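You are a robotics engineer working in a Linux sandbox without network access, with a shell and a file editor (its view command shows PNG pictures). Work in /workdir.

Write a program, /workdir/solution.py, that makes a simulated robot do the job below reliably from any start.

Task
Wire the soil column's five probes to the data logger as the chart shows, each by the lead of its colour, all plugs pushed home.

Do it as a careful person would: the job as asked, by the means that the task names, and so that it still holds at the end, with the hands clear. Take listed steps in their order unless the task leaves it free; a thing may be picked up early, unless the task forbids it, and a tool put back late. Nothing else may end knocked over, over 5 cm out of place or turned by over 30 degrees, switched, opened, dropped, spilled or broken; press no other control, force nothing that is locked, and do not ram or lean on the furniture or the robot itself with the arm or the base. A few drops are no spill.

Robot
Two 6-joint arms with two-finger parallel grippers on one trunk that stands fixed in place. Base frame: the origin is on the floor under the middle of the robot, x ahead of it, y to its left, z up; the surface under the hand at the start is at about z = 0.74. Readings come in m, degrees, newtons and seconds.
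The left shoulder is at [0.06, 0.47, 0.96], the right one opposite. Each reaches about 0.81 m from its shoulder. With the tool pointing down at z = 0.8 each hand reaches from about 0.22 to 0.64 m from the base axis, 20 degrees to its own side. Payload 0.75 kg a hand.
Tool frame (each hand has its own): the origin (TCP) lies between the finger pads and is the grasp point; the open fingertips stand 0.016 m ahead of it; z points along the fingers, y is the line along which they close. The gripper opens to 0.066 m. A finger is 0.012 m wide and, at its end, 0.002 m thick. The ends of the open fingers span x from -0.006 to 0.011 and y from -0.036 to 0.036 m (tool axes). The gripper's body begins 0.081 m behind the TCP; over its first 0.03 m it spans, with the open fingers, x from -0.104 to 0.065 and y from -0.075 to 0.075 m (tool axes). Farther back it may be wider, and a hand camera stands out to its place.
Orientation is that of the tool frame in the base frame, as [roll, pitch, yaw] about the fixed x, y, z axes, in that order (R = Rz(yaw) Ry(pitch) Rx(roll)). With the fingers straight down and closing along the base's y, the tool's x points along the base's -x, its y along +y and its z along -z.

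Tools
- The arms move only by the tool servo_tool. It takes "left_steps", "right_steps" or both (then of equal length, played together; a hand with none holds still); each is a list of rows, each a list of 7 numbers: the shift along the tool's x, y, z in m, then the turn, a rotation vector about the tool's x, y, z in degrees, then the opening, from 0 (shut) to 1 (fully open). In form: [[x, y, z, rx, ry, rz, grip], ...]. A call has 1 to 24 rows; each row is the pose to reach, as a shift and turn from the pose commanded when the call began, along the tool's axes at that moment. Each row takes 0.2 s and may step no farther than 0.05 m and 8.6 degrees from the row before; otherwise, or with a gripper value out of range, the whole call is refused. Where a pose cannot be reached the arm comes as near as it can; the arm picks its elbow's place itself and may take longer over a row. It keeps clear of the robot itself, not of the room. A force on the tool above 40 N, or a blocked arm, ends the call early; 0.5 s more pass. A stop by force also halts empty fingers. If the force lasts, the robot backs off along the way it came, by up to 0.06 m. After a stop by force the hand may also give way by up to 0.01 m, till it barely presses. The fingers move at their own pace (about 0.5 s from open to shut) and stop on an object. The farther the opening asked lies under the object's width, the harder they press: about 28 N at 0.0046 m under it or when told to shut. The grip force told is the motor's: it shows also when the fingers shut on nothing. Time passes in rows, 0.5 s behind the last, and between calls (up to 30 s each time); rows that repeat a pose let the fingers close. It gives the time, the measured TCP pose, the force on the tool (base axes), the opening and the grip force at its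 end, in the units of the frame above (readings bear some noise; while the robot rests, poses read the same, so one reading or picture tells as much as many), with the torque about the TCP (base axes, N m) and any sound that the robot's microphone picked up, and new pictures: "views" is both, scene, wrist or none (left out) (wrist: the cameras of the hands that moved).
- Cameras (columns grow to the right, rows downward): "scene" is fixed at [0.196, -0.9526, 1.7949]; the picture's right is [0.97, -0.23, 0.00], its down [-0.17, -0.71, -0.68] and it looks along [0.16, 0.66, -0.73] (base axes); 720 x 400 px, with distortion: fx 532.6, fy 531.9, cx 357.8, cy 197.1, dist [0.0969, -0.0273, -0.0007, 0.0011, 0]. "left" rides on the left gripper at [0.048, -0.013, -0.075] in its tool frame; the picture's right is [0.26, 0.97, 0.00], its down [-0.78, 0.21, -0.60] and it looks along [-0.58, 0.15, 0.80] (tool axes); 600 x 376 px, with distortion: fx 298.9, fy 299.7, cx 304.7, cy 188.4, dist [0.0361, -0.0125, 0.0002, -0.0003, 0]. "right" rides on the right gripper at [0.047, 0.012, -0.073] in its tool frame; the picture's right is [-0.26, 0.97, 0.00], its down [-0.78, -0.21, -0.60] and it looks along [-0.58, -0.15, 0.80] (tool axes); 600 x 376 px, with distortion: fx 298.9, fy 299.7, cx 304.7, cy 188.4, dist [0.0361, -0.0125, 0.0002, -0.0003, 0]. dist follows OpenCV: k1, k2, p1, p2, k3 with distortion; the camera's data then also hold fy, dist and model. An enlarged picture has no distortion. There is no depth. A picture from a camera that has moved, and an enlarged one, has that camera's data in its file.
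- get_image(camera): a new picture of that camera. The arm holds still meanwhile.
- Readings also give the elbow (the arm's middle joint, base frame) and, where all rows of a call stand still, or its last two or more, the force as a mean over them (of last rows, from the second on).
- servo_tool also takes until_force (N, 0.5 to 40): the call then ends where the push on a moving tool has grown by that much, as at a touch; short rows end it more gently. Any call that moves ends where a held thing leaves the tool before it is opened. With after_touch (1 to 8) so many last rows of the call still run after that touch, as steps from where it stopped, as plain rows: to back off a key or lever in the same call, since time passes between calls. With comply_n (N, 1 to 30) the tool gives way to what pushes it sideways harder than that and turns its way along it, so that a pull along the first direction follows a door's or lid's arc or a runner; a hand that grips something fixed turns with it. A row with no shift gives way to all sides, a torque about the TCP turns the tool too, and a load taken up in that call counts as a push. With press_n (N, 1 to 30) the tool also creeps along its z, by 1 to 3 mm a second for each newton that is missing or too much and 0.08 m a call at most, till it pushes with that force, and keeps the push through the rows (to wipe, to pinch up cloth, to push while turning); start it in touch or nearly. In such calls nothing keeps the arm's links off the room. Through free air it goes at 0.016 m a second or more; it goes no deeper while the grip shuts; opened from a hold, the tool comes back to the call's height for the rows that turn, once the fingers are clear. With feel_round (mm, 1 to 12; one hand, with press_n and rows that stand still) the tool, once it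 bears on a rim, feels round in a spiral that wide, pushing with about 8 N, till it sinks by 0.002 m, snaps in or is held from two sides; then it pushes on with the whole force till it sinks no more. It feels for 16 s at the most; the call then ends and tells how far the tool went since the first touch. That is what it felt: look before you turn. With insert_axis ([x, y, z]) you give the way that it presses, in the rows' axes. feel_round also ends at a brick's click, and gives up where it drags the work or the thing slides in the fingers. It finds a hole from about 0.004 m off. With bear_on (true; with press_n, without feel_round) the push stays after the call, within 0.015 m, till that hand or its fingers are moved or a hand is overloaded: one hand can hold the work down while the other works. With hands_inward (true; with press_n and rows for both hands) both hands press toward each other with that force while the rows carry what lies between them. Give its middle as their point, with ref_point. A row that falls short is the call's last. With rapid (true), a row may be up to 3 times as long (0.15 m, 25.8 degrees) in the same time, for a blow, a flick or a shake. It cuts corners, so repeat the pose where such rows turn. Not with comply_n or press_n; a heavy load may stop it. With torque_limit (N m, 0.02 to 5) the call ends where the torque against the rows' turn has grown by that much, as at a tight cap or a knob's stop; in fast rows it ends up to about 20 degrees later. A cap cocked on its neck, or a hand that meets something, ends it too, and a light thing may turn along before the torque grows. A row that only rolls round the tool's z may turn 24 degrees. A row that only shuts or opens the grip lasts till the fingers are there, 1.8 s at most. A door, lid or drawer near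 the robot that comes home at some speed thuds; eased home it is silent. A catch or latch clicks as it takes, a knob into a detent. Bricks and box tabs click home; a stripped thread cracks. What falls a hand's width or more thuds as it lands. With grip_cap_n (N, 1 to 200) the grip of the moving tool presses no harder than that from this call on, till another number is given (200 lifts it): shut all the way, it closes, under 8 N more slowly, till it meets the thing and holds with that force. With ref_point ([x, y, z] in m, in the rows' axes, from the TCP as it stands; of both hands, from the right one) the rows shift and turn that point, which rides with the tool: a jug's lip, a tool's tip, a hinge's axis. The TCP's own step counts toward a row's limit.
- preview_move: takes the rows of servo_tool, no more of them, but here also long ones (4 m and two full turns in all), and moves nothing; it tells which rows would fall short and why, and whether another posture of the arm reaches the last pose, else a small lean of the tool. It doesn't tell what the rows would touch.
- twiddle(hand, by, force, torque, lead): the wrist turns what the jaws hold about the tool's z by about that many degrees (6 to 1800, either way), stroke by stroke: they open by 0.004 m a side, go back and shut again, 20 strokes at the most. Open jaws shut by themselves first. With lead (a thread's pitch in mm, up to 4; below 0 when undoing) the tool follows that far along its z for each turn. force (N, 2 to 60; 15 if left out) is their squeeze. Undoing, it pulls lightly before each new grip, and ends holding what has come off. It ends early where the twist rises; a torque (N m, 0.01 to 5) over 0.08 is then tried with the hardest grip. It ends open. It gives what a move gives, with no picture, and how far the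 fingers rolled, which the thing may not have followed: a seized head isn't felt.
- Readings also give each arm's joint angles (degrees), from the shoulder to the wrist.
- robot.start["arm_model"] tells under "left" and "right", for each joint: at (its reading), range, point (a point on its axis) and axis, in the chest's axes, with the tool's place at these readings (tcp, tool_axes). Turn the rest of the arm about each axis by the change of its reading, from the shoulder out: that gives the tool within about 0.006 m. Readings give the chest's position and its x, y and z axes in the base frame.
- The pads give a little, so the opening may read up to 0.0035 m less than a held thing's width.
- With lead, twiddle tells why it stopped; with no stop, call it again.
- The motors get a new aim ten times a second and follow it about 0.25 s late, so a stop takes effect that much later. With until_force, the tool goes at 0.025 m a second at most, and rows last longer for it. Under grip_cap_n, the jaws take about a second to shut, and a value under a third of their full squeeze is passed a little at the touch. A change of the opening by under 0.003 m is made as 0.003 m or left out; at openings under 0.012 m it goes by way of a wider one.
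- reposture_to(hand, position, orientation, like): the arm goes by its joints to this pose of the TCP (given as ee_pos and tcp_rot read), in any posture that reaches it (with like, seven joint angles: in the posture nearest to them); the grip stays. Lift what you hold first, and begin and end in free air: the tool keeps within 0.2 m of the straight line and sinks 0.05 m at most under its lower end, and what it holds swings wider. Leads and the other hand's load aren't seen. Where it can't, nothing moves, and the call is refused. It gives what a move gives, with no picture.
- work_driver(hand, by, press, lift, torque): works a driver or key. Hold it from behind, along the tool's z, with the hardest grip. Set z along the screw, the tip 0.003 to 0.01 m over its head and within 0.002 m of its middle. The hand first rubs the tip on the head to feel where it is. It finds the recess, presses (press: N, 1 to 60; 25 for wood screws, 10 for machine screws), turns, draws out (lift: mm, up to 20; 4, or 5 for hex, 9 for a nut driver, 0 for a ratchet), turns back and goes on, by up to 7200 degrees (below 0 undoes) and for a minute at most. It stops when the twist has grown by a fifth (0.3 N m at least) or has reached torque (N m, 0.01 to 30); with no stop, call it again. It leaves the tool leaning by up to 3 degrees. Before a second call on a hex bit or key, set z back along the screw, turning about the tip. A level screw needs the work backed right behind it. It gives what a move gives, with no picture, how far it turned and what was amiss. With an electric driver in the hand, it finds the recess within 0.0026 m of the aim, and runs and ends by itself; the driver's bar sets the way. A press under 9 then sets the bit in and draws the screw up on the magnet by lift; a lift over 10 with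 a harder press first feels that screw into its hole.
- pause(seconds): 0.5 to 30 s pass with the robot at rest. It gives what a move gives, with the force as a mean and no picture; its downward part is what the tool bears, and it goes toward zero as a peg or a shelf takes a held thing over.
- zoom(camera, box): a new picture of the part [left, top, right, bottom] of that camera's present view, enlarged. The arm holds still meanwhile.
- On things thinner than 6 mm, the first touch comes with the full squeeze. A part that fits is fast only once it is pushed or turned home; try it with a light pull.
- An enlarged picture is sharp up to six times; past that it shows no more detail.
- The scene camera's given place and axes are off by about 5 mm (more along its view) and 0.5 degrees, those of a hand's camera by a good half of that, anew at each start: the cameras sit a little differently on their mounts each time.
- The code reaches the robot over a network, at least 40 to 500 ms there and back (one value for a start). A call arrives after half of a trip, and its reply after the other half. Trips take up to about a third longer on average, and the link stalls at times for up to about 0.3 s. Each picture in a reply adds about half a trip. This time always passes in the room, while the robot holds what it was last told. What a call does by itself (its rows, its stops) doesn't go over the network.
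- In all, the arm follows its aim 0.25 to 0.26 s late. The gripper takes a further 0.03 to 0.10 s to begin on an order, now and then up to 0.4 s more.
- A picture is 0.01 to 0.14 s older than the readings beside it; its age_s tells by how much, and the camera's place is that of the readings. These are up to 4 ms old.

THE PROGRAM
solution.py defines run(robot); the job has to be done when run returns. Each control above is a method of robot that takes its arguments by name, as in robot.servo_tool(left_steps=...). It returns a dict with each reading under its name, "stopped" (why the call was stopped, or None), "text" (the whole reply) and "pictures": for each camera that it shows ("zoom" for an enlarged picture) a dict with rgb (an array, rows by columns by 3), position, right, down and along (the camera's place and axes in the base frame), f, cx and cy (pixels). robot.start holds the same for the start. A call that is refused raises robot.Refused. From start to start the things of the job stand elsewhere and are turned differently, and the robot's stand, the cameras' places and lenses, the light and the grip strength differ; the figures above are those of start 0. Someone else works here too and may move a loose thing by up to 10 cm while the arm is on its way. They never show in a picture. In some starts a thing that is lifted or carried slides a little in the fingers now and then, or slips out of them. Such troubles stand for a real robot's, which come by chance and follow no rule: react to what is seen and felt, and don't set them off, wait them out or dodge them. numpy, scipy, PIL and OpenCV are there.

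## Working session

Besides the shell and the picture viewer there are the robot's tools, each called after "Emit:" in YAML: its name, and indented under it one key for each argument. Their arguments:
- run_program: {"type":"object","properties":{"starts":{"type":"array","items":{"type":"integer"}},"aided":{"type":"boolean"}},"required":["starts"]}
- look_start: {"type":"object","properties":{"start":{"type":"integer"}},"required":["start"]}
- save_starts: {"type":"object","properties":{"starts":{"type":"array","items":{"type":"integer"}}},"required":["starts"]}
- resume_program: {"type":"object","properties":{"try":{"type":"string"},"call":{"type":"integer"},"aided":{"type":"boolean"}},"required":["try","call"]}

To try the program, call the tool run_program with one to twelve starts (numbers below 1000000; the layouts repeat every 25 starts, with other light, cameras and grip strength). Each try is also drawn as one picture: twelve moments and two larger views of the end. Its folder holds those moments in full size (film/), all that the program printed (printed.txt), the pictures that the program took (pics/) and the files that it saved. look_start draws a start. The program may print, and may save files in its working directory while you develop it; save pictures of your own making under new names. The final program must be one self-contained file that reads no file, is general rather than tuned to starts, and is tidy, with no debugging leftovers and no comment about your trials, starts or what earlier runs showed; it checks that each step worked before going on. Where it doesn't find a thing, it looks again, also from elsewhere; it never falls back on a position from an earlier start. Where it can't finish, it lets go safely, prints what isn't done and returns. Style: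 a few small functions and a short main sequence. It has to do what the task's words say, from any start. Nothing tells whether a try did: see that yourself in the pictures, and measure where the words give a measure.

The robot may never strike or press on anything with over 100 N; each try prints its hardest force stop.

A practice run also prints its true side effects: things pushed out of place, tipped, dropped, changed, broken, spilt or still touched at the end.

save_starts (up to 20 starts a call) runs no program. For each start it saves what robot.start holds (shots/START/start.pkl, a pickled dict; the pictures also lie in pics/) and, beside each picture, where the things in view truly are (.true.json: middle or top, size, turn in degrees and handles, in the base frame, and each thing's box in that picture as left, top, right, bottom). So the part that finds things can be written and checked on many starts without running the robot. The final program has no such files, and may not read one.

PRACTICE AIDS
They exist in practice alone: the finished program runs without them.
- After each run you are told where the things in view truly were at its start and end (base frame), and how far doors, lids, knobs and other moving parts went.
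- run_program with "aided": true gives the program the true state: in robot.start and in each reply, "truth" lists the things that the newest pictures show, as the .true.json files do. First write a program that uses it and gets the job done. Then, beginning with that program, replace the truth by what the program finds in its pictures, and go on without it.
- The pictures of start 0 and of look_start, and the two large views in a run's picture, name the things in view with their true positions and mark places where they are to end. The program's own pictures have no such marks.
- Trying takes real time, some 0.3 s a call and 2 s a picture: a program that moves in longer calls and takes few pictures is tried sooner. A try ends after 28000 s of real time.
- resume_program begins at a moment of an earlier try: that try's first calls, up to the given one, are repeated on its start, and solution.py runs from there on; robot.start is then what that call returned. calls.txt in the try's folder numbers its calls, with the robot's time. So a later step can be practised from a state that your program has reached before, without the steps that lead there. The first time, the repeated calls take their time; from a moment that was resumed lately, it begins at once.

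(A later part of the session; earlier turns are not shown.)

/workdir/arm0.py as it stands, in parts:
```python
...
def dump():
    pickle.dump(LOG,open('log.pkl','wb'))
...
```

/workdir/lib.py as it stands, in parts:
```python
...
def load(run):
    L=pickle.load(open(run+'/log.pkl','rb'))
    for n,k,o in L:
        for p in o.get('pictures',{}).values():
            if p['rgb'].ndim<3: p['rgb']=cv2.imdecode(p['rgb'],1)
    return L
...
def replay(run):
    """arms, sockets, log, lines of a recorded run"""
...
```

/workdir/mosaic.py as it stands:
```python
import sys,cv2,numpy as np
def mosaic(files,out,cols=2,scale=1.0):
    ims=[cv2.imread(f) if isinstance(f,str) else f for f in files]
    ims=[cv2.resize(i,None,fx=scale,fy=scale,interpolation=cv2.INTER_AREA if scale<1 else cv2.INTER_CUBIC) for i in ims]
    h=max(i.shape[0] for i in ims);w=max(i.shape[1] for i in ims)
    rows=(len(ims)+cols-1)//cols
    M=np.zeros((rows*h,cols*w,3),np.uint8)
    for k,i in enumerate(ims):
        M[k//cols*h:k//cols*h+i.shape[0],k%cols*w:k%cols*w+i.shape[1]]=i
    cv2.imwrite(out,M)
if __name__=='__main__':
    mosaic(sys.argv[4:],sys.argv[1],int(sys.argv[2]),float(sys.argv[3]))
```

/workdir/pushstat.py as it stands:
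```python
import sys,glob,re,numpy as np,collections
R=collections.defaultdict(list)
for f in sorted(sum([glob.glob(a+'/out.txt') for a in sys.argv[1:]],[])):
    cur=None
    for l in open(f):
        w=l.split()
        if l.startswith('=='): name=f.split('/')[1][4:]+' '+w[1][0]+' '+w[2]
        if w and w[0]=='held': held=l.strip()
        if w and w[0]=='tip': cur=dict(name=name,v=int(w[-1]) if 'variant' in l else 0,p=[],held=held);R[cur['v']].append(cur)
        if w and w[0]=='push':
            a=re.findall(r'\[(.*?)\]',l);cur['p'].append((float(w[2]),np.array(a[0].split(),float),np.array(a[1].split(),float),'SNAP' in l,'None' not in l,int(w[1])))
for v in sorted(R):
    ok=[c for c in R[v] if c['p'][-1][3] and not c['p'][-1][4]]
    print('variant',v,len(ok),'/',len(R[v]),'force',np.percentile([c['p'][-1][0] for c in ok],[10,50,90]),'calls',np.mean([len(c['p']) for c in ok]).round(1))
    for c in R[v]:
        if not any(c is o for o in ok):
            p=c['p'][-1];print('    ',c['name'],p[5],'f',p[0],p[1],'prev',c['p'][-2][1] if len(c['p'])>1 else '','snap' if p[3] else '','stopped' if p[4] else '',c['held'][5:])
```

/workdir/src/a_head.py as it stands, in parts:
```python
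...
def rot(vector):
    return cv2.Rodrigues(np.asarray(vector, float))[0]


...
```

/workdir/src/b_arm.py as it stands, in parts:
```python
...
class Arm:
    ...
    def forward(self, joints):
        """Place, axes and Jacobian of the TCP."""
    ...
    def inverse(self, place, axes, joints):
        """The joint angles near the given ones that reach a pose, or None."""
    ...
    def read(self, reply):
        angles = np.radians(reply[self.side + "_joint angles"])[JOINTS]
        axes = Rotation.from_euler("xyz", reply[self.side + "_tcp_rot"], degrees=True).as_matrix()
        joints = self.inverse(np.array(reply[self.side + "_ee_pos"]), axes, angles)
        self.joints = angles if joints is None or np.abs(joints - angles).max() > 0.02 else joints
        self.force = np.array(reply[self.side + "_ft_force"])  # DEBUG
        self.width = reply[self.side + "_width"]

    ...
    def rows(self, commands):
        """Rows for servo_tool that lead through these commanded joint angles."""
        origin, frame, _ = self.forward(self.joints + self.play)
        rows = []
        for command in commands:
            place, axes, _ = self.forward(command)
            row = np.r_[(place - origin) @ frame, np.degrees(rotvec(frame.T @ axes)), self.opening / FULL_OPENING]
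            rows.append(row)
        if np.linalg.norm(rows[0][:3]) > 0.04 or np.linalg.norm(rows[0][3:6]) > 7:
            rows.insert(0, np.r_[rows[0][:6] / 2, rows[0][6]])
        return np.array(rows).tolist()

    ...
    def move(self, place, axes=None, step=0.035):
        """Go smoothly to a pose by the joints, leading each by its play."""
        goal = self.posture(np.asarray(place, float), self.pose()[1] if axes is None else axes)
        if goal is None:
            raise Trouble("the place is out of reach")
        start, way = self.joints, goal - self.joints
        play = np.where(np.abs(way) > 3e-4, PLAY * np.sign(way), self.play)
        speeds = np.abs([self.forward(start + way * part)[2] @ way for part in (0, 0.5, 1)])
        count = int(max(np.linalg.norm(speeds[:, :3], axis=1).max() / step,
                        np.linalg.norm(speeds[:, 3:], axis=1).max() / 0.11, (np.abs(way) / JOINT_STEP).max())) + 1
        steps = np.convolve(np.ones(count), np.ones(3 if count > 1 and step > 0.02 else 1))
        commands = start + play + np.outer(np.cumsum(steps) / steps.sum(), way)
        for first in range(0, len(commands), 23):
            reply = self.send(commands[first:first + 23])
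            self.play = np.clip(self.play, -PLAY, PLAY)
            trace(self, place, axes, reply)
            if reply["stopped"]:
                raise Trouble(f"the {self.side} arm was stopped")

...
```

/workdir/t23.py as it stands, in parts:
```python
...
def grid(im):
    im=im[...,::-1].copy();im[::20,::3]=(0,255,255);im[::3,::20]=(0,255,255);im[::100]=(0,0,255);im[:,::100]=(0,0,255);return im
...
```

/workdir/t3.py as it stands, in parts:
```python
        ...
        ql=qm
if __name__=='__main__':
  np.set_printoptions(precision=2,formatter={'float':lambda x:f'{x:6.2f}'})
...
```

```bash
cd /workdir && cut -c1-420 runs/021_start4/printed.txt | head -3; python - <<'EOF'
import re,collections
T=collections.defaultdict(list)
for l in open('/workdir/runs/021_start4/out.txt'):
    w=l.split()
    if len(w)>4 and w[3] in('True','False'):
        t=l.split(w[3],1)[1]
        s='ok' if 'every row' in t else ('B' if 'body' in t else 'X')+'/'.join(re.findall(r'short by 0\.(\d+)',t))
        T[w[0],w[1]].append(('' if w[3]=='True' else '!')+s)
print('rolls 0,-10,-20,-30,10')
for k,v in T.items():print(k,v)
EOF
grep -v "every row" runs/021_start4/out.txt | sed -n 2,5p | cut -c1-600
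```

```text
{'stopped': None, 'text': "right hand would fall short: row 3 (row 3: the arm would meet the robot's body; short by 0.011 m and 0.0 degrees; no clear posture reaches the last pose from here; it does with the tool turned by [0.0, 15.0, -4.0] degrees about the base axes)", 'right hand would fall short': "row 3 (row 3: the arm would meet the robot's body; short by 0.011 m and 0.0 degrees; no clear posture reaches the la
{'stopped': None, 'text': 'every row is in reach', 'every row is in reach': '', 'truth': [{'name': 'red lead', 'centre': [0.491, 0.022, 0.743], 'corners': [[0.5, 0.354, 0.747], [0.489, -0.311, 0.747], [0.489, -0.311, 0.747], [0.5, 0.354, 0.747]], 'top_z': 0.748}, {'name': 'red plug', 'centre': [0.5, 0.379, 0.747], 'size': [0.014, 0.014, 0.054], 'yaw': 1.0, 'tilt': 90, 'foot_top_z': [0.739, 0.755]}, {'name': 'red plug
rolls 0,-10,-20,-30,10
('-0.1', '0.18') ['B046', 'B031', 'B053', 'B033', '!X021']
('-0.1', '0.2') ['B017', 'B033', 'ok', 'ok', '!B049']
('-0.1', '0.22') ['B009', 'ok', 'ok', 'ok', '!B01']
('-0.1', '0.24') ['B008', 'ok', 'ok', 'ok', '!B022']
('-0.1', '0.26') ['ok', 'ok', 'ok', 'ok', 'B022']
('-0.2', '0.18') ['B047', 'B032', 'B053', 'B033', '!X012']
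('-0.2', '0.2') ['B018', 'B034', 'ok', 'ok', '!B051']
('-0.2', '0.22') ['B01', 'ok', 'ok', 'ok', '!B013']
('-0.2', '0.24') ['B009', 'ok', 'ok', 'ok', '!B023']
('-0.2', '0.26') ['ok', 'ok', 'ok', 'ok', 'B022']
('-0.27', '0.18') ['B048', 'B034', 'B005', 'B034', '!X006']
('-0.27', '0.2') ['B02', 'B034', 'ok', 'ok', '!B053']
('-0.27', '0.22') ['B01', 'ok', 'ok', 'ok', '!B014']
('-0.27', '0.24') ['B01', 'ok', 'ok', 'ok', '!B025']
('-0.27', '0.26') ['ok', 'ok', 'ok', 'ok', 'B024']
('-0.33', '0.18') ['B05', 'B035', 'B005', 'B035', '!B054']
('-0.33', '0.2') ['B024', 'B035', 'ok', 'ok', '!B054']
('-0.33', '0.22') ['B011', 'ok', 'ok', 'ok', '!B016']
('-0.33', '0.24') ['B011', 'ok', 'ok', 'ok', '!B026']
('-0.33', '0.26') ['ok', 'ok', 'ok', 'ok', '!B026']
('-0.4', '0.18') ['B05', 'B036', 'B005', 'B035', 'B057']
('-0.4', '0.2') ['B024', 'B036', 'ok', 'ok', 'B054']
('-0.4', '0.22') ['B013', 'ok', 'ok', 'ok', '!B019']
('-0.4', '0.24') ['B013', 'ok', 'ok', 'ok', '!B027']
('-0.4', '0.26') ['ok', 'ok', 'ok', 'ok', '!B026']
('-0.47', '0.18') ['B014', 'B037', 'B005', 'B035', 'B039']
('-0.47', '0.2') ['B043', 'B014', 'B031', 'ok', 'B019']
('-0.47', '0.22') ['B029', 'B034', 'ok', 'ok', 'B062']
('-0.47', '0.24') ['B036', 'ok', 'ok', 'ok', '!B053']
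('-0.47', '0.26') ['ok', 'ok', 'ok', 'ok', '!B016']
('-0.55', '0.18') ['B029', 'B046', 'B012', 'B033', 'B07']
('-0.55', '0.2') ['B056', 'B023', 'B036', 'ok', 'B049']
('-0.55', '0.22') ['B041', 'B044', 'ok', 'ok', 'B022']
('-0.55', '0.24') ['B009', 'ok', 'ok', 'ok', 'B007']
('-0.55', '0.26') ['ok', 'ok', 'ok', 'ok', '!B036']
-0.1 0.18 0 True "right hand would fall short: row 2, 3 (row 2: the arm would meet the robot's body; short by 0.046 m and 0.0 degrees; no clear posture reaches the last pose from here)"
-0.1 0.18 -10 True "right hand would fall short: row 2, 3 (row 2: the arm would meet the robot's body; short by 0.031 m and 0.0 degrees; no clear posture reaches the last pose from here)"
-0.1 0.18 -20 True "right hand would fall short: row 3 (row 3: the arm would meet the robot's body; short by 0.053 m and 0.0 degrees; no clear posture reaches the last pose from here)"
-0.1 0.18 -30 True "right hand would fall short: row 3 (row 3: the arm would meet the robot's body; short by 0.033 m and 0.0 degrees; no clear posture reaches the last pose from here)"
```

```bash
cd /workdir && for s in 3 11 2 15 20 24; do echo "## $s"; grep -v " to \[" runs/020_start$s/out.txt | grep -B7 "sits badly" | grep -E "held|grip|plan|TROUBLE|roll" | cut -c1-120; done; cat t29.py | head -20
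```

```text
## 3
   held 702 [-1.5  0.5 11.1] tilt 9.6 yaw 0.5 0.61 
  roll 30
TROUBLE 702 the yellow plug sits badly in the fingers
## 11
   held 349 [-3.3  0.6 10.4] tilt 3.0 yaw -0.8 0.84 
  roll -20
   held 358 [-3.   0.3 10.1] tilt 2.5 yaw -0.5 0.77 
TROUBLE 358 the green plug sits badly in the fingers
  plan (0, 0, 15, 0, 0.028)
  grip 0.0126 [-0.0008 -0.0013  0.0109] [-0.1 -1.8  6.7]
   held 455 [0.9 0.4 9. ] tilt -3.5 yaw 0.5 0.72 
  roll 0
TROUBLE 455 the white plug sits badly in the fingers
## 2
  plan (0, 0, 15, 5, 0.028)
  grip 0.0126 [-0.0016  0.0008  0.0124] [1.4 0.6 5.2]
   held 521 [-2.2 -0.2 12.7] tilt 8.6 yaw -0.3 0.64 
  roll 30
TROUBLE 521 the yellow plug sits badly in the fingers
## 15
  plan (0, 0, 15, 0, 0.028)
  grip 0.012 [ 0.001  -0.0006  0.02  ] [-1.8 -2.6  2.4]
   held 753 [ 0.2  0.8 20.3] tilt 12.0 yaw -0.7 0.67 
  roll 0
TROUBLE 753 the green plug sits badly in the fingers
## 20
   held 450 [13.8 -0.3 14.2] tilt 22.4 yaw 2.8 0.59 
  roll -25
TROUBLE 450 the red plug sits badly in the fingers
  plan (0, 0, 15, 0, 0.028)
  grip 0.012 [-0.0002 -0.001   0.0214] [-2.7 -5.7  4.3]
   held 925 [-0.7 -0.8 21.2] tilt 12.8 yaw -0.5 0.69 
  roll 0
TROUBLE 925 the green plug sits badly in the fingers
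  plan (0, 0, 0, 15, 0.024)
  grip 0.0125 [-0.0027 -0.0001  0.0143] [ 0.4 -1.   0.2]
   held 1057 [-2.3 -0.3 12.9] tilt -1.0 yaw -0.2 0.78 
  roll 5
TROUBLE 1057 the blue plug sits badly in the fingers
## 24
  plan (0, 0, 0, 0, 0.028)
  grip 0.0126 [-0.0033 -0.0001  0.0102] [ 1.7  1.4 10.7]
   held 553 [-2.7 -0.2  9.3] tilt -1.4 yaw -0.3 0.77 
  roll 0
TROUBLE 553 the yellow plug sits badly in the fingers
import pickle,glob,re
for s in (0,3,5,8,10,11,12,21):
    L=pickle.load(open(f'runs/019_start{s}/log.pkl','rb'))
    for i,(n,k,o) in enumerate(L):
        if o.get('stopped'):
            side=[x for x in k if x.endswith('steps')][0][:-6]
            print(s,i,side,len(k[side+'_steps']),o[side+'_ee_pos'],str(o['stopped'])[:150])
```

```bash
cd /workdir && grep -v " to \[" runs/020_start15/out.txt | grep -B62 "would not go home" | cut -c1-120; sed -i 's/for s in (0,3,5,8,10,11,12,21):/import sys\nfor s in sorted(glob.glob(sys.argv[1])):/; s#f.runs/019_start{s}/log.pkl.#s+"/log.pkl"#' t29.py; python t29.py 'runs/020_*'
```

```text
   push 270 3.0 [ 3.7 -0.4  1. ] [-8.1  4.2  1.4] None  
   push 271 3.0 [ 5.4  0.8 -0.1] [-8.3  2.9  1.8] None  
   push 272 3.0 [ 6.7  0.9 -0.1] [-9.9  4.8  2.6] None  
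   push 273 3.0 [ 7.1  0.8 -0.2] [-11.5   6.1   3.9] None  
   push 274 6.0 [ 7.8  0.5 -0.3] [-13.8   6.2   3.2] None  
   push 275 9.0 [ 9.6  0.7 -0.3] [-12.3   5.9   1.1] None  
   push 276 9.0 [10.6  0.6 -0.5] [-17.2   8.    1.9] None  
   push 277 12.0 [10.6  0.6 -0.6] [-19.6   7.9   1.3] None  
   push 278 15.0 [10.7  0.5 -0.7] [-19.7   7.9   1.8] None  
   push 279 18.0 [10.9  0.6 -0.8] [-21.6   6.8   3.2] None  
   push 280 21.0 [11.1  0.4 -0.7] [-26.1  10.3   0.6] None  
   push 281 24.0 [11.2  0.4 -0.9] [-24.8   9.9   1.3] None  
   push 282 27.0 [11.2  0.4 -0.8] [-31.   10.4  -2. ] None  
   push 283 30.0 [11.2  0.3 -1. ] [-27.7   8.3   0.5] None  
   push 284 33.0 [11.6  0.2 -0.8] [-25.2   7.4   0.6] None  
   push 285 36.0 [11.9  0.1 -0.8] [-32.6  10.3  -1.5] None  
   held 294 [-1.4  1.  15.2] tilt 9.0 yaw 0.0 0.78 
  roll 0
   held 303 [-1.3  0.6 15.6] tilt 9.4 yaw 0.8 0.75 
   socket [-0.7  0.1  0.1] 0.98
   held 308 [-1.3  0.6 15.6] tilt 9.4 yaw 0.8 0.75 KEPT 0.62
   socket [-0.1 -0.1  0.3] 0.91
   tip [-2.4  1.5 -1.2]
   push 312 3.0 [-1.5  1.3 -0.7] [-5.6  4.   1.9] None  
   push 313 5.0 [1.7 0.1 1.8] [-6.8  4.6  0.7] None  
   push 314 5.0 [ 4.8  0.7 -0.4] [-8.8  5.2  0.2] None  
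   push 315 5.0 [ 6.7  0.8 -0.7] [-11.1   5.6   1.6] None  
   push 316 5.0 [ 7.2  0.7 -1. ] [-12.5   7.4   3.3] None  
   push 317 8.0 [ 9.5  0.6 -0.8] [-7.8  3.9  1.2] None  
   push 318 8.0 [10.1  0.6 -0.7] [-15.4   7.3   1.9] None  
   push 319 11.0 [10.3  0.6 -0.8] [-19.5   9.8   2.5] None  
   push 320 14.0 [10.3  0.5 -0.9] [-21.1  10.1   1.5] None  
   push 321 17.0 [10.8  0.7 -1. ] [-21.3   8.2   0.5] None  
   push 322 20.0 [11.1  0.5 -1.2] [-16.4   5.5   1.3] None  
   push 323 23.0 [11.5  0.2 -1.3] [-25.2   9.5   1.6] None  
   push 324 26.0 [11.7  0.2 -1.3] [-28.8  11.2   0.8] None  
   push 325 29.0 [11.7  0.1 -1.4] [-24.    8.1   0.9] None  
   push 326 32.0 [12.   0.3 -1.3] [-28.2   8.9  -0.4] None  
   push 327 35.0 [12.2  0.3 -1.4] [-26.9   7.7   0.2] None  
   held 340 [-1.3  0.8 15.1] tilt 6.6 yaw 0.1 0.86 
  roll 0
   held 348 [-1.1  0.5 14.8] tilt 6.2 yaw 0.3 0.78 
   socket [-0.7 -0.1  0.4] 0.98
   held 352 [-1.1  0.5 14.8] tilt 6.2 yaw 0.3 0.78 KEPT 0.66
   socket [-0.  -0.1 -0.1] 0.89
   tip [-1.2 -0.5 -0.6]
   push 356 3.0 [2.1 0.  0.8] [-8.2  4.9  0.6] None  
   push 357 3.0 [4.1 0.  0.6] [-8.2  4.6  0.3] None  
   push 358 3.0 [5.6 0.4 0.3] [-9.7  5.7  1.7] None  
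   push 359 3.0 [6.2 0.4 0.4] [-12.6   5.8   2.5] None  
   push 360 6.0 [7.2 0.5 0.4] [-9.1  5.   3.3] None  
   push 361 9.0 [ 9.4  0.6 -0.1] [-12.6   6.8   1.1] None  
   push 362 9.0 [ 9.8  0.5 -0.2] [-18.5   8.2   2.2] None  
   push 363 12.0 [10.   0.2 -0.2] [-21.9   9.    3.8] None  
   push 364 15.0 [10.   0.1 -0.2] [-23.3   9.7   3.1] None  
   push 365 18.0 [10.1  0.  -0.3] [-22.7   9.2   3.8] None  
   push 366 21.0 [10.3  0.1 -0.3] [-26.5  10.7   3.1] None  
   push 367 24.0 [11.  -0.1 -0.3] [-28.5  10.3   2.9] None  
   push 368 27.0 [11.5 -0.2 -0.6] [-33.3  13.4   2. ] None  
   push 369 30.0 [11.8 -0.1 -0.7] [-34.6  14.4   1.3] None  
   push 370 33.0 [12.3 -0.1 -1.2] [-37.3  13.    0. ] None  
   push 371 36.0 [12.1  0.4 -1.1] [-3.8  1.7  2.8] stopped in row 1 (left hand): the force on the tool passed its limit 
TROUBLE 376 the blue plug would not go home
runs/020_start11 339 left 1 [0.5686, 0.2352, 0.8077] stopped in row 1 (left hand): the force on the tool passed its limit at 40 N (the readings are from after the stop); the commanded pose is now the mea
runs/020_start15 371 left 1 [0.5208, 0.2122, 0.8088] stopped in row 1 (left hand): the force on the tool passed its limit at 40 N (the readings are from after the stop); the commanded pose is now the mea
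runs/020_start15 1245 left 1 [0.2423, 0.4262, 0.7725] stopped in row 1 (left hand): the force on the tool passed its limit at 40 N (the readings are from after the stop); the commanded pose is now the mea
runs/020_start4 223 left 1 [0.5188, 0.2039, 0.8059] stopped in row 1 (left hand): the force on the tool passed its limit at 40 N (the readings are from after the stop); the commanded pose is now the mea
runs/020_start4 1319 right 1 [0.2451, -0.3243, 0.7734] stopped in row 1 (right hand): the force on the tool passed its limit at 40 N (the readings are from after the stop); the commanded pose is now the me
```

```bash
cd /workdir && python pushstat.py 'runs/020_*' | tail -30; grep -v " to \[" runs/020_start11/out.txt | grep -B22 -A3 "push 339" | cut -c1-120; grep -v " to \[" runs/020_start4/out.txt | grep -B22 -A30 "push 223" | cut -c1-120
```

```text
variant 0 75 / 88 force [15.4 21.  29. ] calls 12.4
     start11 l green 296 f 36.0 [12.7 -0.6 -1. ] prev [12.6 -0.5 -1. ]   276 [-3.8  0.6 11.4] tilt 9.4 yaw 0.1 0.73
     start11 l green 339 f 30.0 [10.5 -0.7 -0.8] prev [11.  -0.9 -1. ]  stopped 322 [-3.7  0.7 11.7] tilt 3.3 yaw -0.7 0.75
     start15 l blue 285 f 36.0 [11.9  0.1 -0.8] prev [11.6  0.2 -0.8]   265 [-2.2  0.9 15.7] tilt 11.6 yaw 0.2 0.77 KEPT 0.62
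     start15 l blue 327 f 35.0 [12.2  0.3 -1.4] prev [12.   0.3 -1.3]   308 [-1.3  0.6 15.6] tilt 9.4 yaw 0.8 0.75 KEPT 0.62
     start15 l blue 371 f 36.0 [12.1  0.4 -1.1] prev [12.3 -0.1 -1.2]  stopped 352 [-1.1  0.5 14.8] tilt 6.2 yaw 0.3 0.78 KEPT 0.66
     start20 l blue 217 f 36.0 [12.8  0.4 -0.4] prev [12.1  0.4 -0.3]   199 [-3.6 -0.1 12.2] tilt 12.4 yaw 0.1 0.8 KEPT 0.56
     start20 l red 397 f 33.0 [26.3  0.5  2.3] prev [21.3  0.7  2.6]   375 [-4.6  0.1 14.6] tilt 10.6 yaw 0.4 0.5 KEPT 0.41
     start20 l red 441 f 35.0 [11.8  0.   1.6] prev [ 8.1  0.2 -0.8]   424 [ 7.9  0.1 15.6] tilt 21.3 yaw 2.5 0.55
     start20 l green 527 f 36.0 [13.4  0.1  0.9] prev [12.3  0.1  0.5]   505 [-4.3  0.3 13.6] tilt 7.8 yaw -1.6 0.72
     start3 r yellow 691 f 36.0 [10.   0.8 -0.2] prev [ 9.9  1.  -0. ]   671 [-1.3  0.7 10.2] tilt 15.6 yaw 0.0 0.69 KEPT 0.58
     start4 l blue 178 f 36.0 [12.4  0.3 -0.3] prev [12.3  0.4 -0.2]   158 [-2.8  0.9 12.4] tilt 13.1 yaw -0.2 0.78 KEPT 0.52
     start4 l blue 223 f 36.0 [13.  -0.  -1.4] prev [13.  -0.1 -1.2]  stopped 204 [-3.   1.2 12.5] tilt 9.7 yaw -0.6 0.84 KEPT 0.52
     start7 r blue 668 f 15.0 [ 4.8 -0.7 -0.7] prev [ 4.2 -0.8 -1. ]   657 [-2.1  0.1 10.7] tilt 21.2 yaw 3.0 0.69
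   push 295 33.0 [12.6 -0.5 -1. ] [-32.6   6.3  -2.6] None  
   push 296 36.0 [12.7 -0.6 -1. ] [-31.6   5.3  -2.5] None  
   held 307 [-3.4  0.8 10.6] tilt 6.3 yaw -0.4 0.86 
  roll -20
   held 316 [-3.2  0.7 11.1] tilt 4.5 yaw -0.3 0.7 
   socket [-0.6  0.3 -0. ] 1.0
   held 322 [-3.7  0.7 11.7] tilt 3.3 yaw -0.7 0.75 
   socket [ 0.  -0.1  0. ] 0.88
   tip [-0.8  0.  -0.7]
   push 326 3.0 [1.2 1.6 0.1] [-7.2  1.2  1.7] None  
   push 327 3.0 [3.9 0.8 0.8] [-11.2   1.5   1.7] None  
   push 328 3.0 [ 6.2 -0.4  0.5] [-13.4   3.9   1.8] None  
   push 329 3.0 [ 7.3 -0.3  0.3] [-16.4   5.1   3.4] None  
   push 330 6.0 [ 8.7 -0.4 -0. ] [-16.2   3.7   1.8] None  
   push 331 6.0 [ 9.8 -0.6 -0.2] [-16.8   4.7   2.4] None  
   push 332 9.0 [10.6 -0.6 -0.5] [-14.5   3.4   4.5] None  
   push 333 12.0 [10.6 -0.6 -0.5] [-24.4   4.4   2.8] None  
   push 334 15.0 [10.7 -0.8 -0.7] [-29.3   6.7   2.6] None  
   push 335 18.0 [10.7 -0.7 -0.8] [-24.6   4.8   2.4] None  
   push 336 21.0 [10.8 -0.7 -0.9] [-27.3   5.1   4.4] None  
   push 337 24.0 [10.9 -0.9 -0.9] [-28.7   5.7   3.7] None  
   push 338 27.0 [11.  -0.9 -1. ] [-39.6   6.6   1.8] None  
   push 339 30.0 [10.5 -0.7 -0.8] [-3.6  1.3  1.4] stopped in row 1 (left hand): the force on the tool passed its limit 
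   held 349 [-3.3  0.6 10.4] tilt 3.0 yaw -0.8 0.84 
  roll -20
   held 358 [-3.   0.3 10.1] tilt 2.5 yaw -0.5 0.77 
   held 188 [-3.   1.2 12.5] tilt 9.7 yaw -0.6 0.84 
  roll 0
   held 197 [-3.   1.2 12.5] tilt 9.7 yaw -0.6 0.84 KEPT 0.66
   socket [-0.1  0.2  0.2] 1.0
   held 204 [-3.   1.2 12.5] tilt 9.7 yaw -0.6 0.84 KEPT 0.52
   socket [ 0.1  0.2 -0. ] 1.0
   tip [-0.4  1.1 -2.5]
   push 208 3.0 [ 2.2  0.4 -0.2] [-7.8  4.7  1.2] None  
   push 209 3.0 [ 4.5 -0.6  0. ] [-8.9  4.8  0.9] None  
   push 210 3.0 [ 5.2  0.  -0.3] [-12.    7.4   3.2] None  
   push 211 6.0 [ 7.  -0.1 -0.1] [-11.8   6.9   3.3] None  
   push 212 6.0 [ 7.8  0.1 -0.1] [-14.5   9.5   2.1] None  
   push 213 9.0 [10.3  0.4  0.2] [-13.    7.1   2.5] None  
   push 214 9.0 [10.7  0.3  0.1] [-19.4  10.4   5.1] None  
   push 215 12.0 [11.3  0.1 -1. ] [-23.3  11.    5.8] None  
   push 216 15.0 [11.7  0.1 -1.2] [-24.   10.3   3.3] None  
   push 217 18.0 [12.1 -0.1 -1.1] [-25.3  10.8   3.3] None  
   push 218 21.0 [12.3  0.  -1.2] [-25.1   9.6   2.9] None  
   push 219 24.0 [12.5  0.  -1.1] [-26.6   9.4   2.2] None  
   push 220 27.0 [12.6 -0.1 -1.2] [-27.1   9.4   2. ] None  
   push 221 30.0 [12.8 -0.1 -1.2] [-28.5  10.2   0.7] None  
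   push 222 33.0 [13.  -0.1 -1.2] [-31.7  11.6  -0.5] None  
   push 223 36.0 [13.  -0.  -1.4] [-0.2  0.3  3.5] stopped in row 1 (left hand): the force on the tool passed its limit 
   held 234 [-2.5  1.2 11.5] tilt 6.7 yaw -0.5 0.81 
  roll 0
   held 242 [-1.9  0.9 10.9] tilt 7.4 yaw -0.0 0.7 
   socket [0.  0.2 0.2] 1.0
   held 248 [-1.9  0.9 10.9] tilt 7.4 yaw -0.0 0.7 KEPT 0.52
   socket [-0.1  0.   0. ] 1.0
   tip [-1.1 -1.   0.3]
   push 252 3.0 [ 1.9 -0.   0.6] [-6.2  2.7  1.7] None  
   push 253 3.0 [4.2 0.3 0.4] [-8.9  6.7  1.2] None  
   push 254 3.0 [5.2 0.3 0.6] [-10.8   5.3   1.1] None  
   push 255 6.0 [6.4 0.4 0.4] [-13.5   6.5   2.7] None  
   push 256 6.0 [8.8 0.6 0.3] [-12.4   5.8   0.6] None  
   push 257 6.0 [10.2  0.4  0.3] [-16.2   7.7   2.5] None  
   push 258 6.0 [10.5  0.4  0.1] [-18.7   7.7   4.6] None  
   push 259 9.0 [11.3  0.5  0.3] [-14.9   5.5   5.4] None  
   push 260 12.0 [12.2 -0.1  0. ] [-23.6   9.7   5.1] None  
   push 261 15.0 [16.2  0.2 -0.2] [-18.2   9.2   2.1] None SNAP 
   seat 269 [-1.2 -1.5 -1.5 -1.5 -1. ] 1.0
   socket [0. 0. 0.] 0.0
== left white 270 [0.3758 0.4786 0.7458] 85 0.98
  close 276 [([0.376, 0.48, 0.747], 85, 0.0, 0.88)]
  plan (0, 0, 15, 0, 0.028)
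  hover 284 [0.3753 0.4791 0.7482] -0.0 85.2 0.91
  grip 0.0126 [-0.0014  0.0004  0.0119] [ 0.8 -2.3 12. ]
   held 296 [-1.1  1.  11.3] tilt 14.5 yaw 0.5 0.69 
  roll 0
   held 303 [-1.   0.7 11. ] tilt 14.2 yaw 0.6 0.69 
   socket [ 0.2  0.1 -0. ] 1.0
   held 308 [-1.   0.7 11. ] tilt 14.2 yaw 0.6 0.69 KEPT 0.69
   socket [ 0.2  0.2 -0.1] 1.0
```

```bash
cd /workdir && cat > t34.py <<'EOF'
import lib,sys
from lib import *
# follow the commanded pose through the log, compare joint leads with joint torques at pushes
def follow(run):
    arms,socks,L,lines=replay(run)
    push={int(l.split()[1]):float(l.split()[2]) for l in lines if l.startswith('   push')}
    cmd={}
    for s,a in arms.items():
        a.read(L[0][2]);cmd[s]=a.forward(a.joints)[:2]
    out=[]
    for i,(n,k,o) in enumerate(L):
        if n!='servo_tool':continue
        s=[x for x in k if x.endswith('steps')][0][:-6];a=arms[s];r=np.array(k[s+'_steps'][-1]);p,R=cmd[s]
        cmd[s]=p+R@r[:3],R@rot(np.radians(r[3:6]));a.read(o)
        if o['stopped'] or 'out of reach' in o['text']: cmd[s]=a.forward(a.joints)[:2];continue
        if i in push:
            q=a.inverse(*cmd[s],a.joints);J=a.forward(a.joints)[2]
            F=np.r_[o[s+'_ft_force'],o[s+'_torque']]
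            out.append((s,i,push[i],np.degrees(q-a.joints),-F@J,F,a.forward(a.joints)[0],np.r_[push[i],0,0]@J[:3]))
    return out
if __name__=='__main__':
    D=follow('runs/020_start4')
    for d in D:
        if 208<=d[1]<=222 or 252<=d[1]<=261: print(d[1],d[2],d[3].round(2),d[4].round(2),d[7].round(2),d[5][:3])
EOF
python t34.py
```

```text
208 3.0 [-0.28  0.56 -0.33  0.15 -0.35 -0.29] [ 0.01 -0.65 -2.73 -0.12 -1.63  0.01] [-0.8  -0.38 -0.87 -0.29 -0.45  0.  ] [-7.8  4.7  1.2]
209 3.0 [-0.34  0.61 -0.4   0.04 -0.26 -0.26] [-0.28 -0.88 -3.06 -0.26 -1.72  0.04] [-0.8  -0.38 -0.87 -0.29 -0.45  0.  ] [-8.9  4.8  0.9]
210 3.0 [-0.39  0.7  -0.59  0.01 -0.4  -0.39] [ 0.18 -0.29 -3.8  -0.16 -2.49 -0.05] [-0.8  -0.38 -0.87 -0.29 -0.45  0.  ] [-12.    7.4   3.2]
211 6.0 [-0.48  0.49 -0.5  -0.   -0.57 -0.49] [-0.01 -0.32 -3.76 -0.24 -2.54 -0.02] [-1.6  -0.77 -1.74 -0.58 -0.9   0.  ] [-11.8   6.9   3.3]
212 6.0 [-0.54  0.64 -0.78  0.03 -0.46 -0.68] [ 0.47 -1.37 -5.23 -0.15 -3.18 -0.03] [-1.6  -0.77 -1.74 -0.58 -0.91  0.  ] [-14.5   9.5   2.1]
213 9.0 [-0.48  0.39 -0.56 -0.2  -0.71 -0.48] [-0.17 -1.07 -4.51 -0.37 -2.94 -0.03] [-2.39 -1.15 -2.6  -0.87 -1.37  0.  ] [-13.    7.1   2.5]
214 9.0 [-0.65  0.6  -0.95 -0.03 -0.76 -0.75] [-0.39 -0.47 -5.9  -0.46 -3.95 -0.04] [-2.39 -1.15 -2.6  -0.87 -1.37  0.  ] [-19.4  10.4   5.1]
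215 12.0 [-0.71  0.14 -0.48 -0.33 -1.51 -0.7 ] [-1.1  -0.7  -6.95 -0.72 -4.66 -0.08] [-3.19 -1.54 -3.45 -1.17 -1.83  0.  ] [-23.3  11.    5.8]
216 15.0 [-0.68  0.07 -0.75 -0.81 -1.53 -0.12] [-1.56 -2.35 -8.03 -0.93 -5.04 -0.07] [-3.99 -1.93 -4.32 -1.45 -2.3   0.  ] [-24.   10.3   3.3]
217 18.0 [-0.82 -0.08 -0.85 -0.88 -1.65 -0.26] [-1.67 -2.45 -8.39 -1.12 -5.2  -0.11] [-4.79 -2.32 -5.18 -1.75 -2.76  0.  ] [-25.3  10.8   3.3]
218 21.0 [-0.97 -0.21 -1.03 -0.92 -1.73 -0.51] [-2.17 -2.74 -8.42 -1.24 -5.23 -0.08] [-5.59 -2.71 -6.04 -2.04 -3.22  0.  ] [-25.1   9.6   2.9]
219 24.0 [-1.09 -0.42 -1.03 -0.98 -2.03 -0.52] [-2.68 -3.38 -9.09 -1.29 -5.55 -0.02] [-6.38 -3.09 -6.89 -2.34 -3.69  0.  ] [-26.6   9.4   2.2]
220 27.0 [-1.19 -0.53 -1.24 -1.14 -2.02 -0.57] [-2.79 -3.42 -9.16 -1.36 -5.51 -0.07] [-7.18 -3.48 -7.76 -2.62 -4.15  0.  ] [-27.1   9.4   2. ]
221 30.0 [-1.3  -0.63 -1.36 -1.23 -2.16 -0.56] [ -2.83  -4.44 -10.17  -1.44  -5.93  -0.02] [-7.98 -3.87 -8.62 -2.92 -4.61  0.  ] [-28.5  10.2   0.7]
222 33.0 [-1.42 -0.71 -1.5  -1.31 -2.3  -0.57] [ -3.03  -5.62 -11.72  -1.68  -6.64  -0.04] [-8.78 -4.26 -9.48 -3.21 -5.08  0.  ] [-31.7  11.6  -0.5]
252 3.0 [-0.34  0.75 -0.52 -0.1   0.13 -0.19] [-0.41 -0.36 -2.05 -0.2  -1.48  0.01] [-0.8  -0.39 -0.87 -0.29 -0.47  0.  ] [-6.2  2.7  1.7]
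253 3.0 [-0.35  1.05 -1.11 -0.06  0.67 -0.15] [ 0.67 -0.98 -3.4   0.01 -2.08 -0.01] [-0.79 -0.39 -0.87 -0.29 -0.47  0.  ] [-8.9  6.7  1.2]
254 3.0 [-0.39  1.25 -1.4  -0.13  0.68 -0.13] [-0.5  -1.08 -3.63 -0.29 -2.12  0.02] [-0.79 -0.39 -0.87 -0.29 -0.47  0.  ] [-10.8   5.3   1.1]
255 6.0 [-0.42  1.02 -1.16 -0.36  0.01  0.08] [-0.63 -0.71 -4.18 -0.38 -2.69 -0.01] [-1.59 -0.78 -1.74 -0.58 -0.94  0.  ] [-13.5   6.5   2.7]
256 6.0 [-0.31  0.9  -0.89 -0.4  -0.11  0.24] [-0.64 -1.73 -4.44 -0.45 -2.59  0.  ] [-1.59 -0.78 -1.73 -0.58 -0.94  0.  ] [-12.4   5.8   0.6]
257 6.0 [-0.37  1.   -1.04 -0.37 -0.2   0.18] [-0.76 -1.25 -5.19 -0.48 -3.26 -0.02] [-1.59 -0.78 -1.73 -0.58 -0.95  0.  ] [-16.2   7.7   2.5]
258 6.0 [-0.39  1.11 -1.24 -0.42 -0.21  0.09] [-1.41 -0.42 -5.25 -0.63 -3.57 -0.03] [-1.59 -0.78 -1.73 -0.58 -0.95  0.  ] [-18.7   7.7   4.6]
259 9.0 [-0.47  0.94 -1.14 -0.48 -0.65  0.04] [-1.31  0.14 -4.06 -0.6  -3.24 -0.06] [-2.38 -1.17 -2.58 -0.87 -1.42  0.  ] [-14.9   5.5   5.4]
260 12.0 [-0.59  0.87 -1.35 -0.6  -0.6   0.05] [-1.72 -1.02 -6.92 -0.87 -4.65 -0.08] [-3.18 -1.56 -3.44 -1.16 -1.9   0.  ] [-23.6   9.7   5.1]
261 15.0 [-0.54  0.42 -0.89 -0.66 -0.77 -0.07] [-0.46 -2.1  -6.34 -0.59 -4.02 -0.1 ] [-3.97 -1.97 -4.29 -1.44 -2.38  0.  ] [-18.2   9.2   2.1]
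```

```bash
cd /workdir && cat > t35.py <<'EOF'
from t34 import *
import matplotlib; matplotlib.use('Agg')
import matplotlib.pyplot as plt
D=[]
for run in sorted(glob.glob('runs/020_*')): D+=[(run,)+d for d in follow(run)]
pickle.dump(D,open('push020.pkl','wb'))
fig,ax=plt.subplots(2,3,figsize=(15,9));ax=ax.ravel()
for j in range(6):
    for s,c in(('left','b'),('right','r')):
        E=[d for d in D if d[1]==s]
        ax[j].plot([d[5][j] for d in E],[d[4][j] for d in E],c+'.',ms=3)
    ax[j].set_title(f'joint {j}');ax[j].grid();ax[j].set_xlabel('Nm')
plt.tight_layout();plt.savefig('v/a.png',dpi=80)
EOF
python t35.py
```

```text
Traceback (most recent call last):
  File "/workdir/t35.py", line 2, in <module>
    import matplotlib; matplotlib.use('Agg')
    ^^^^^^^^^^^^^^^^^
ModuleNotFoundError: No module named 'matplotlib'
```

View /workdir/v/a.png

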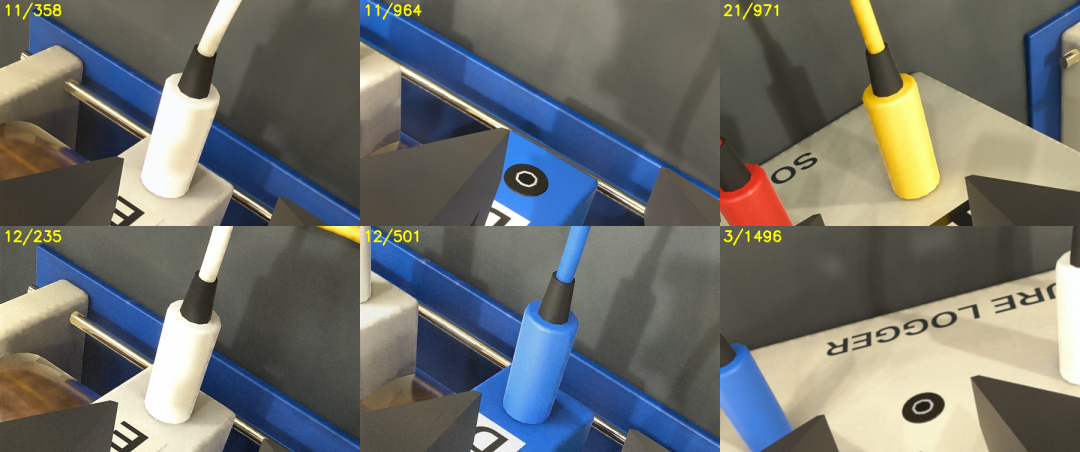

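```bash
cd /workdir && cat > plot.py <<'EOF'
import numpy as np,cv2
def scatter(groups,title,w=420,h=330):
    im=np.full((h,w,3),255,np.uint8);P=np.vstack([np.c_[x,y] for x,y,c in groups if len(x)]);lo,hi=np.percentile(P,0.2,0),np.percentile(P,99.8,0);pad=(hi-lo)*0.05+1e-9;lo-=pad;hi+=pad
    f=lambda x,y:(int((x-lo[0])/(hi[0]-lo[0])*w),int(h-(y-lo[1])/(hi[1]-lo[1])*h))
    for k in range(2):
        s=10**np.floor(np.log10(hi[k]-lo[k]));s=s/2 if (hi[k]-lo[k])/s<3 else s
        for t in np.arange(np.ceil(lo[k]/s)*s,hi[k],s):
            a,b=(f(t,lo[1]),f(t,hi[1])) if k==0 else (f(lo[0],t),f(hi[0],t))
            cv2.line(im,a,b,(200,200,200) if abs(t)>1e-9 else (0,0,0),1);cv2.putText(im,'%g'%round(t,4),(a[0]+2,a[1]-3),0,0.4,(0,0,0),1)
    for x,y,c in groups:
        for u,v in zip(x,y):cv2.circle(im,f(u,v),1,c,-1)
    cv2.putText(im,title,(40,15),0,0.5,(0,100,0),1);cv2.rectangle(im,(0,0),(w-1,h-1),(0,0,0));return im
def grid(ims,cols):
    ims=ims+[np.zeros_like(ims[0])]*(-len(ims)%cols)
    cv2.imwrite('v/a.png',np.vstack([np.hstack(ims[i:i+cols]) for i in range(0,len(ims),cols)]))
EOF
cat > t35.py <<'EOF'
from t34 import *
from plot import *
D=[]
for run in sorted(glob.glob('runs/020_*')): D+=[(run,)+d for d in follow(run)]
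pickle.dump(D,open('push020.pkl','wb'))
ims=[]
for j in range(6):
    ims.append(scatter([([d[5][j] for d in D if d[1]==s],[d[4][j] for d in D if d[1]==s],c) for s,c in(('left',(255,0,0)),('right',(0,0,255)))],f'joint {j}: lead deg vs Nm'))
grid(ims,3)
EOF
python t35.py
```

```text
(no output)
```

View /workdir/v/a.png

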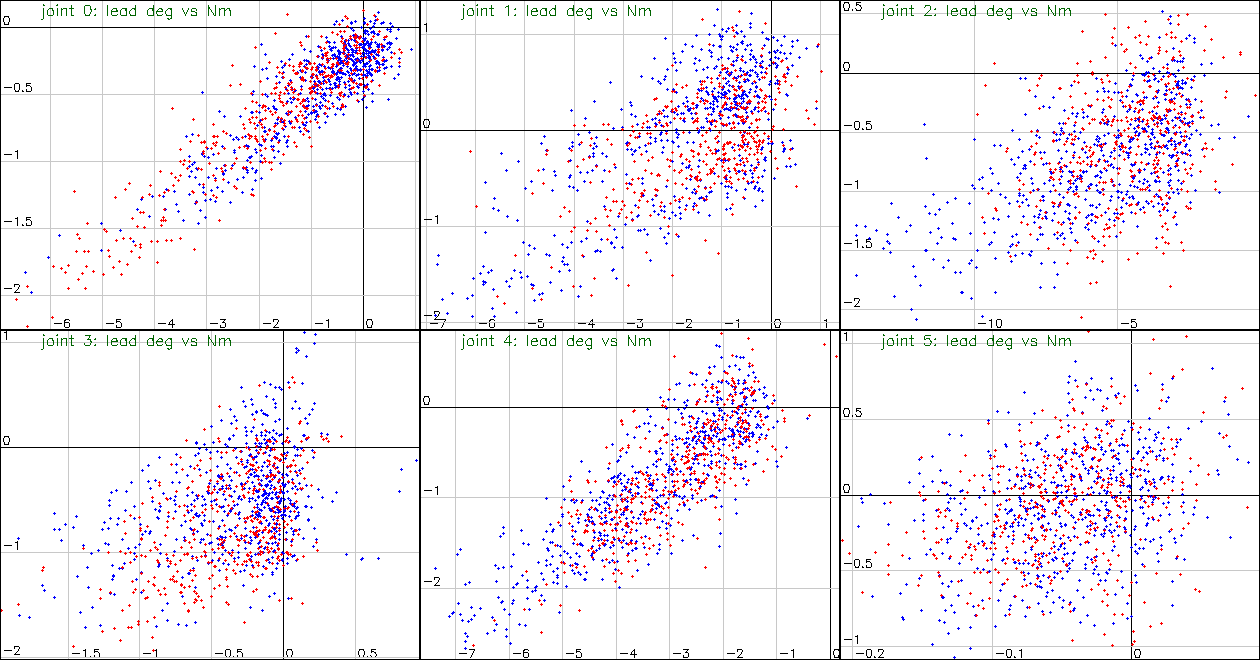

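```bash
cd /workdir && cat > t36.py <<'EOF'
import pickle,numpy as np
D=pickle.load(open('push020.pkl','rb'))
G=[];last=None
for d in D:
    if last is None or d[0]!=last[0] or d[2]!=last[2]+1: G.append([])
    G[-1].append(d);last=d
for s in ('left','right'):
  for j in range(6):
    X=[];Y=[];per={}
    for g in G:
        if g[0][1]!=s or len(g)<6: continue
        g=g[3:-1]
        x=np.array([d[4][j] for d in g]);y=np.array([d[5][j] for d in g]);X+=list(x-x.mean());Y+=list(y-y.mean())
        per.setdefault(g[0][0],[[],[]]);per[g[0][0]][0]+=list(x-x.mean());per[g[0][0]][1]+=list(y-y.mean())
    X,Y=np.array(X),np.array(Y)
    print(s,j,'deg/Nm %.3f (inverse regr %.3f) r %.2f'%(X@X/(X@Y),X@Y/(Y@Y),np.corrcoef(X,Y)[0,1]),[round(float(np.dot(x,x)/np.dot(x,y)),2) for x,y in per.values()])
EOF
python t36.py; cat pushstat.py
```

```text
left 0 deg/Nm 0.342 (inverse regr 0.281) r 0.91 [0.34, 0.36, 0.34, 0.32, 0.48, 0.39, 0.29, 0.34]
left 1 deg/Nm 0.278 (inverse regr 0.217) r 0.88 [0.28, 0.28, 0.31, 0.26, 0.3, 0.25, 0.32, 0.28]
left 2 deg/Nm 0.178 (inverse regr 0.119) r 0.82 [0.19, 0.16, 0.31, 0.15, 0.17, 0.3, 0.19, 0.28]
left 3 deg/Nm 1.287 (inverse regr 0.821) r 0.80 [1.79, 1.02, 2.63, 1.22, 1.79, 2.67, 1.06, 1.52]
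left 4 deg/Nm 0.522 (inverse regr 0.420) r 0.90 [0.56, 0.54, 0.7, 0.44, 0.5, 0.52, 0.52, 0.67]
left 5 deg/Nm 17.444 (inverse regr 1.425) r 0.29 [-664.86, 13.9, 17.6, 13.39, 34.25, 12.57, 13.5, 14.2]
right 0 deg/Nm 0.337 (inverse regr 0.302) r 0.95 [0.4, 0.39, 0.3, 0.35, 0.34, 0.35, 0.29, 0.31]
right 1 deg/Nm 0.332 (inverse regr 0.205) r 0.79 [0.37, 0.31, 0.23, 0.28, 0.35, 0.47, 0.35, 0.31]
right 2 deg/Nm 0.298 (inverse regr 0.084) r 0.53 [0.46, 0.43, 0.31, 0.24, 0.31, 0.25, 0.35, 0.21]
right 3 deg/Nm 1.571 (inverse regr 0.835) r 0.73 [2.24, 1.25, 1.93, 1.58, 1.51, 3.75, 1.0, 1.56]
right 4 deg/Nm 0.598 (inverse regr 0.393) r 0.81 [0.66, 0.72, 0.46, 0.52, 0.73, 0.51, 0.66, 0.64]
right 5 deg/Nm 15.940 (inverse regr 1.549) r 0.31 [62.35, 10.27, 8.7, 7.13, 66.87, 7.85, 23.14, -106.24]
import sys,glob,re,numpy as np,collections
R=collections.defaultdict(list)
for f in sorted(sum([glob.glob(a+'/out.txt') for a in sys.argv[1:]],[])):
    cur=None
    for l in open(f):
        w=l.split()
        if l.startswith('=='): name=f.split('/')[1][4:]+' '+w[1][0]+' '+w[2]
        if w and w[0]=='held': held=l.strip()
        if w and w[0]=='tip': cur=dict(name=name,v=int(w[-1]) if 'variant' in l else 0,p=[],held=held);R[cur['v']].append(cur)
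        if w and w[0]=='push':
            a=re.findall(r'\[(.*?)\]',l);cur['p'].append((float(w[2]),np.array(a[0].split(),float),np.array(a[1].split(),float),'SNAP' in l,'None' not in l,int(w[1])))
for v in sorted(R):
    ok=[c for c in R[v] if c['p'][-1][3] and not c['p'][-1][4]]
    print('variant',v,len(ok),'/',len(R[v]),'force',np.percentile([c['p'][-1][0] for c in ok],[10,50,90]),'calls',np.mean([len(c['p']) for c in ok]).round(1))
    for c in R[v]:
        if not any(c is o for o in ok):
            p=c['p'][-1];print('    ',c['name'],p[5],'f',p[0],p[1],'prev',c['p'][-2][1] if len(c['p'])>1 else '','snap' if p[3] else '','stopped' if p[4] else '',c['held'][5:])
```

```bash
cd /workdir && ls -t *.py | head -40 | tr '\n' ' '; grep -l variant *.py src*/*.py; ls runs | tr '\n' ' '; grep -l variant runs/*/out.txt | tr '\n' ' '
```

```text
t36.py t35.py plot.py t34.py t29.py solution.py e1.py t33.py t32.py edit.py lib.py t30.py t31.py pushstat.py show.py t28.py t27.py t26.py t25.py t21.py t24.py t23.py t22.py e10.py t20.py e9.py t19.py t18.py t17.py t16.py e8.py t15.py t13.py e7.py e7_head.py t12.py t14.py e6.py e5.py t11.py e7.py
e7_head.py
pushstat.py
002_start1 004_start0 005_start0 005_start21 005_start8 006_start0 007_start0 007_start1 007_start12 007_start19 007_start24 007_start9 008_start0 008_start12 009_start0 009_start12 010_start0 011_start0 012_start0 013_start0 014_start1 014_start10 014_start11 014_start19 014_start21 014_start8 015_start19 016_start0 017_start0 018_start1 018_start19 019_start0 019_start10 019_start11 019_start12 019_start21 019_start3 019_start5 019_start8 020_start11 020_start15 020_start2 020_start20 020_start24 020_start3 020_start4 020_start7 021_start4 runs/011_start0/out.txt runs/019_start0/out.txt runs/019_start10/out.txt runs/019_start11/out.txt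 runs/019_start12/out.txt runs/019_start21/out.txt runs/019_start3/out.txt runs/019_start5/out.txt runs/019_start8/out.txt 
```

```bash
cd /workdir && cat e7.py e7_head.py | cut -c1-200; python pushstat.py runs/011_start0 'runs/019_*' | grep variant;  grep -n -A28 "def push_home" runs/019_start0/solution.py 2>/dev/null || ls runs/019_start0
```

```text
def variant(robot):
    def row(d=(0,0,0),t=(0,0,0)):
        R=arm.pose()[1];return [*(np.array(d)/1000@R),*(np.array(t,float)@R),0]
    for k in range(5):
        rep(arm.send([row((2.5,0,0.4 if k<3 else 0.8))]))
    for k in range(8):
        rep(arm.send([row((1.8,0,0.75))]),k%2==1)
    for k in range(18):
        rep(arm.send([row((-2.2,0,-0.7 if k<8 else 0))]))
        if tip()[0]<4:break

def now(arm, view):
    import copy
    v = copy.copy(view); v.joints = arm.joints; v.update(arm.errors); return v
def main(robot):
    global arm,held,socket,axis
    arm = Arm(robot, 'right'); arm.opening=0
    arm.errors=np.r_[np.radians([-0.,-0.01,-0.21,0.92,-0.36,1.04]),np.array([4.9,0.6,-8.5])/1000,np.radians([0.26,0.22,0.45])]
    held=Part(np.array([-0.0003,0,0.0119]),rot([0,np.radians(-165.4),0]))
    socket=Part(np.array([0.5417,-0.3266,0.7967]),rot([0,0,np.radians(0.47)]))
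    axis=socket.pin@arm.pose()[1]
    variant(robot)
def tip(): return ((held.carried(*arm.pose()).at(PIN+PLUG_HALF)-socket.middle)*1000).round(1)
def rep(o,z=False):
    s=''
    if z:
        r=arm.robot.zoom(camera='right',box=[190,70,430,220]);v=View(arm,r['pictures']['zoom'])
        T=[t for t in r['truth'] if t['name']=='blue plug' and t['centre'][1]<0]
        s=(T[0]['centre'],T[0]['tilt']) if T else ''
    print(len(LOG)-1,o['t'],tip(),np.degrees(held.carried(*arm.pose()).pin[1:]).round(1),arm.force,o['right_torque'],arm.width,s,[l[:110] for l in o['text'].split('\n') if not l.startswith(('left_','r
def push(d,**k): return arm.send([[*(axis*d),0,0,0,arm.opening/0.066]],**k)
variant 0 19 / 21 force [18.  22.  27.6] calls 12.7
variant 1 21 / 22 force [18. 21. 27.] calls 12.0
variant 2 21 / 23 force [18. 21. 25.] calls 12.0
variant 3 17 / 20 force [16.2 23.  27.4] calls 13.2
924:def push_home(arm, held, socket, roll):
925-    """Push the pin in along its axis, harder where it sticks, until it snaps home."""
926-    DEBUG['n']=DEBUG.get('n',int(arm.robot.start['left_ee_pos'][0]*1e4))+1;variant=DEBUG['n']%4
927-    force, lead, tip = 3.0, np.zeros(3), tip_in(arm, held, socket)
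928-    say('   tip',(tip*1000).round(1),'variant',variant)
929-    for _ in range(40):
930-        place, axes = aligned(held, socket, roll, tip[0])
931-        axes = rot(-np.radians(0.05 * force * (variant > 1)) * socket.axes[:, 1]) @ axes
932-        reply = arm.press(place + socket.axes @ lead, axes, force * socket.pin)
933-        last, tip = tip, tip_in(arm, held, socket)
934-        say('   push',len(LOG)-1,force,(tip*1000).round(1),arm.force,reply['stopped'],'SNAP' if 'snap' in reply['text'] else '','POP' if 'pop' in reply['text'] else '')
935-        if reply["stopped"] or "snap" in reply["text"]:
936-            return not reply["stopped"]
937-        if tip[0] > HOME_DEPTH + 0.008 or force > (13 if tip[0] < 0.005 else 34):
938-            break
939-        if tip[0] - last[0] < 0.0012:
940-            force += 2 if tip[0] < 0.005 else 3
941-        if variant % 2:
942-            lead = np.clip(lead - tip * [0, 0.5, 0.5], -0.003, 0.003)
943-    return False
944-
945-
946-def draw_out(arm, held, socket, roll):
947-    """Pull the held plug straight back until its pin is free."""
948-    for force in range(3, 31, 3):
949-        depth = tip_in(arm, held, socket)[0]
950-        if depth < -0.003:
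951-            break
952-        arm.press(*aligned(held, socket, roll, depth - 0.002), -force * socket.pin)
```

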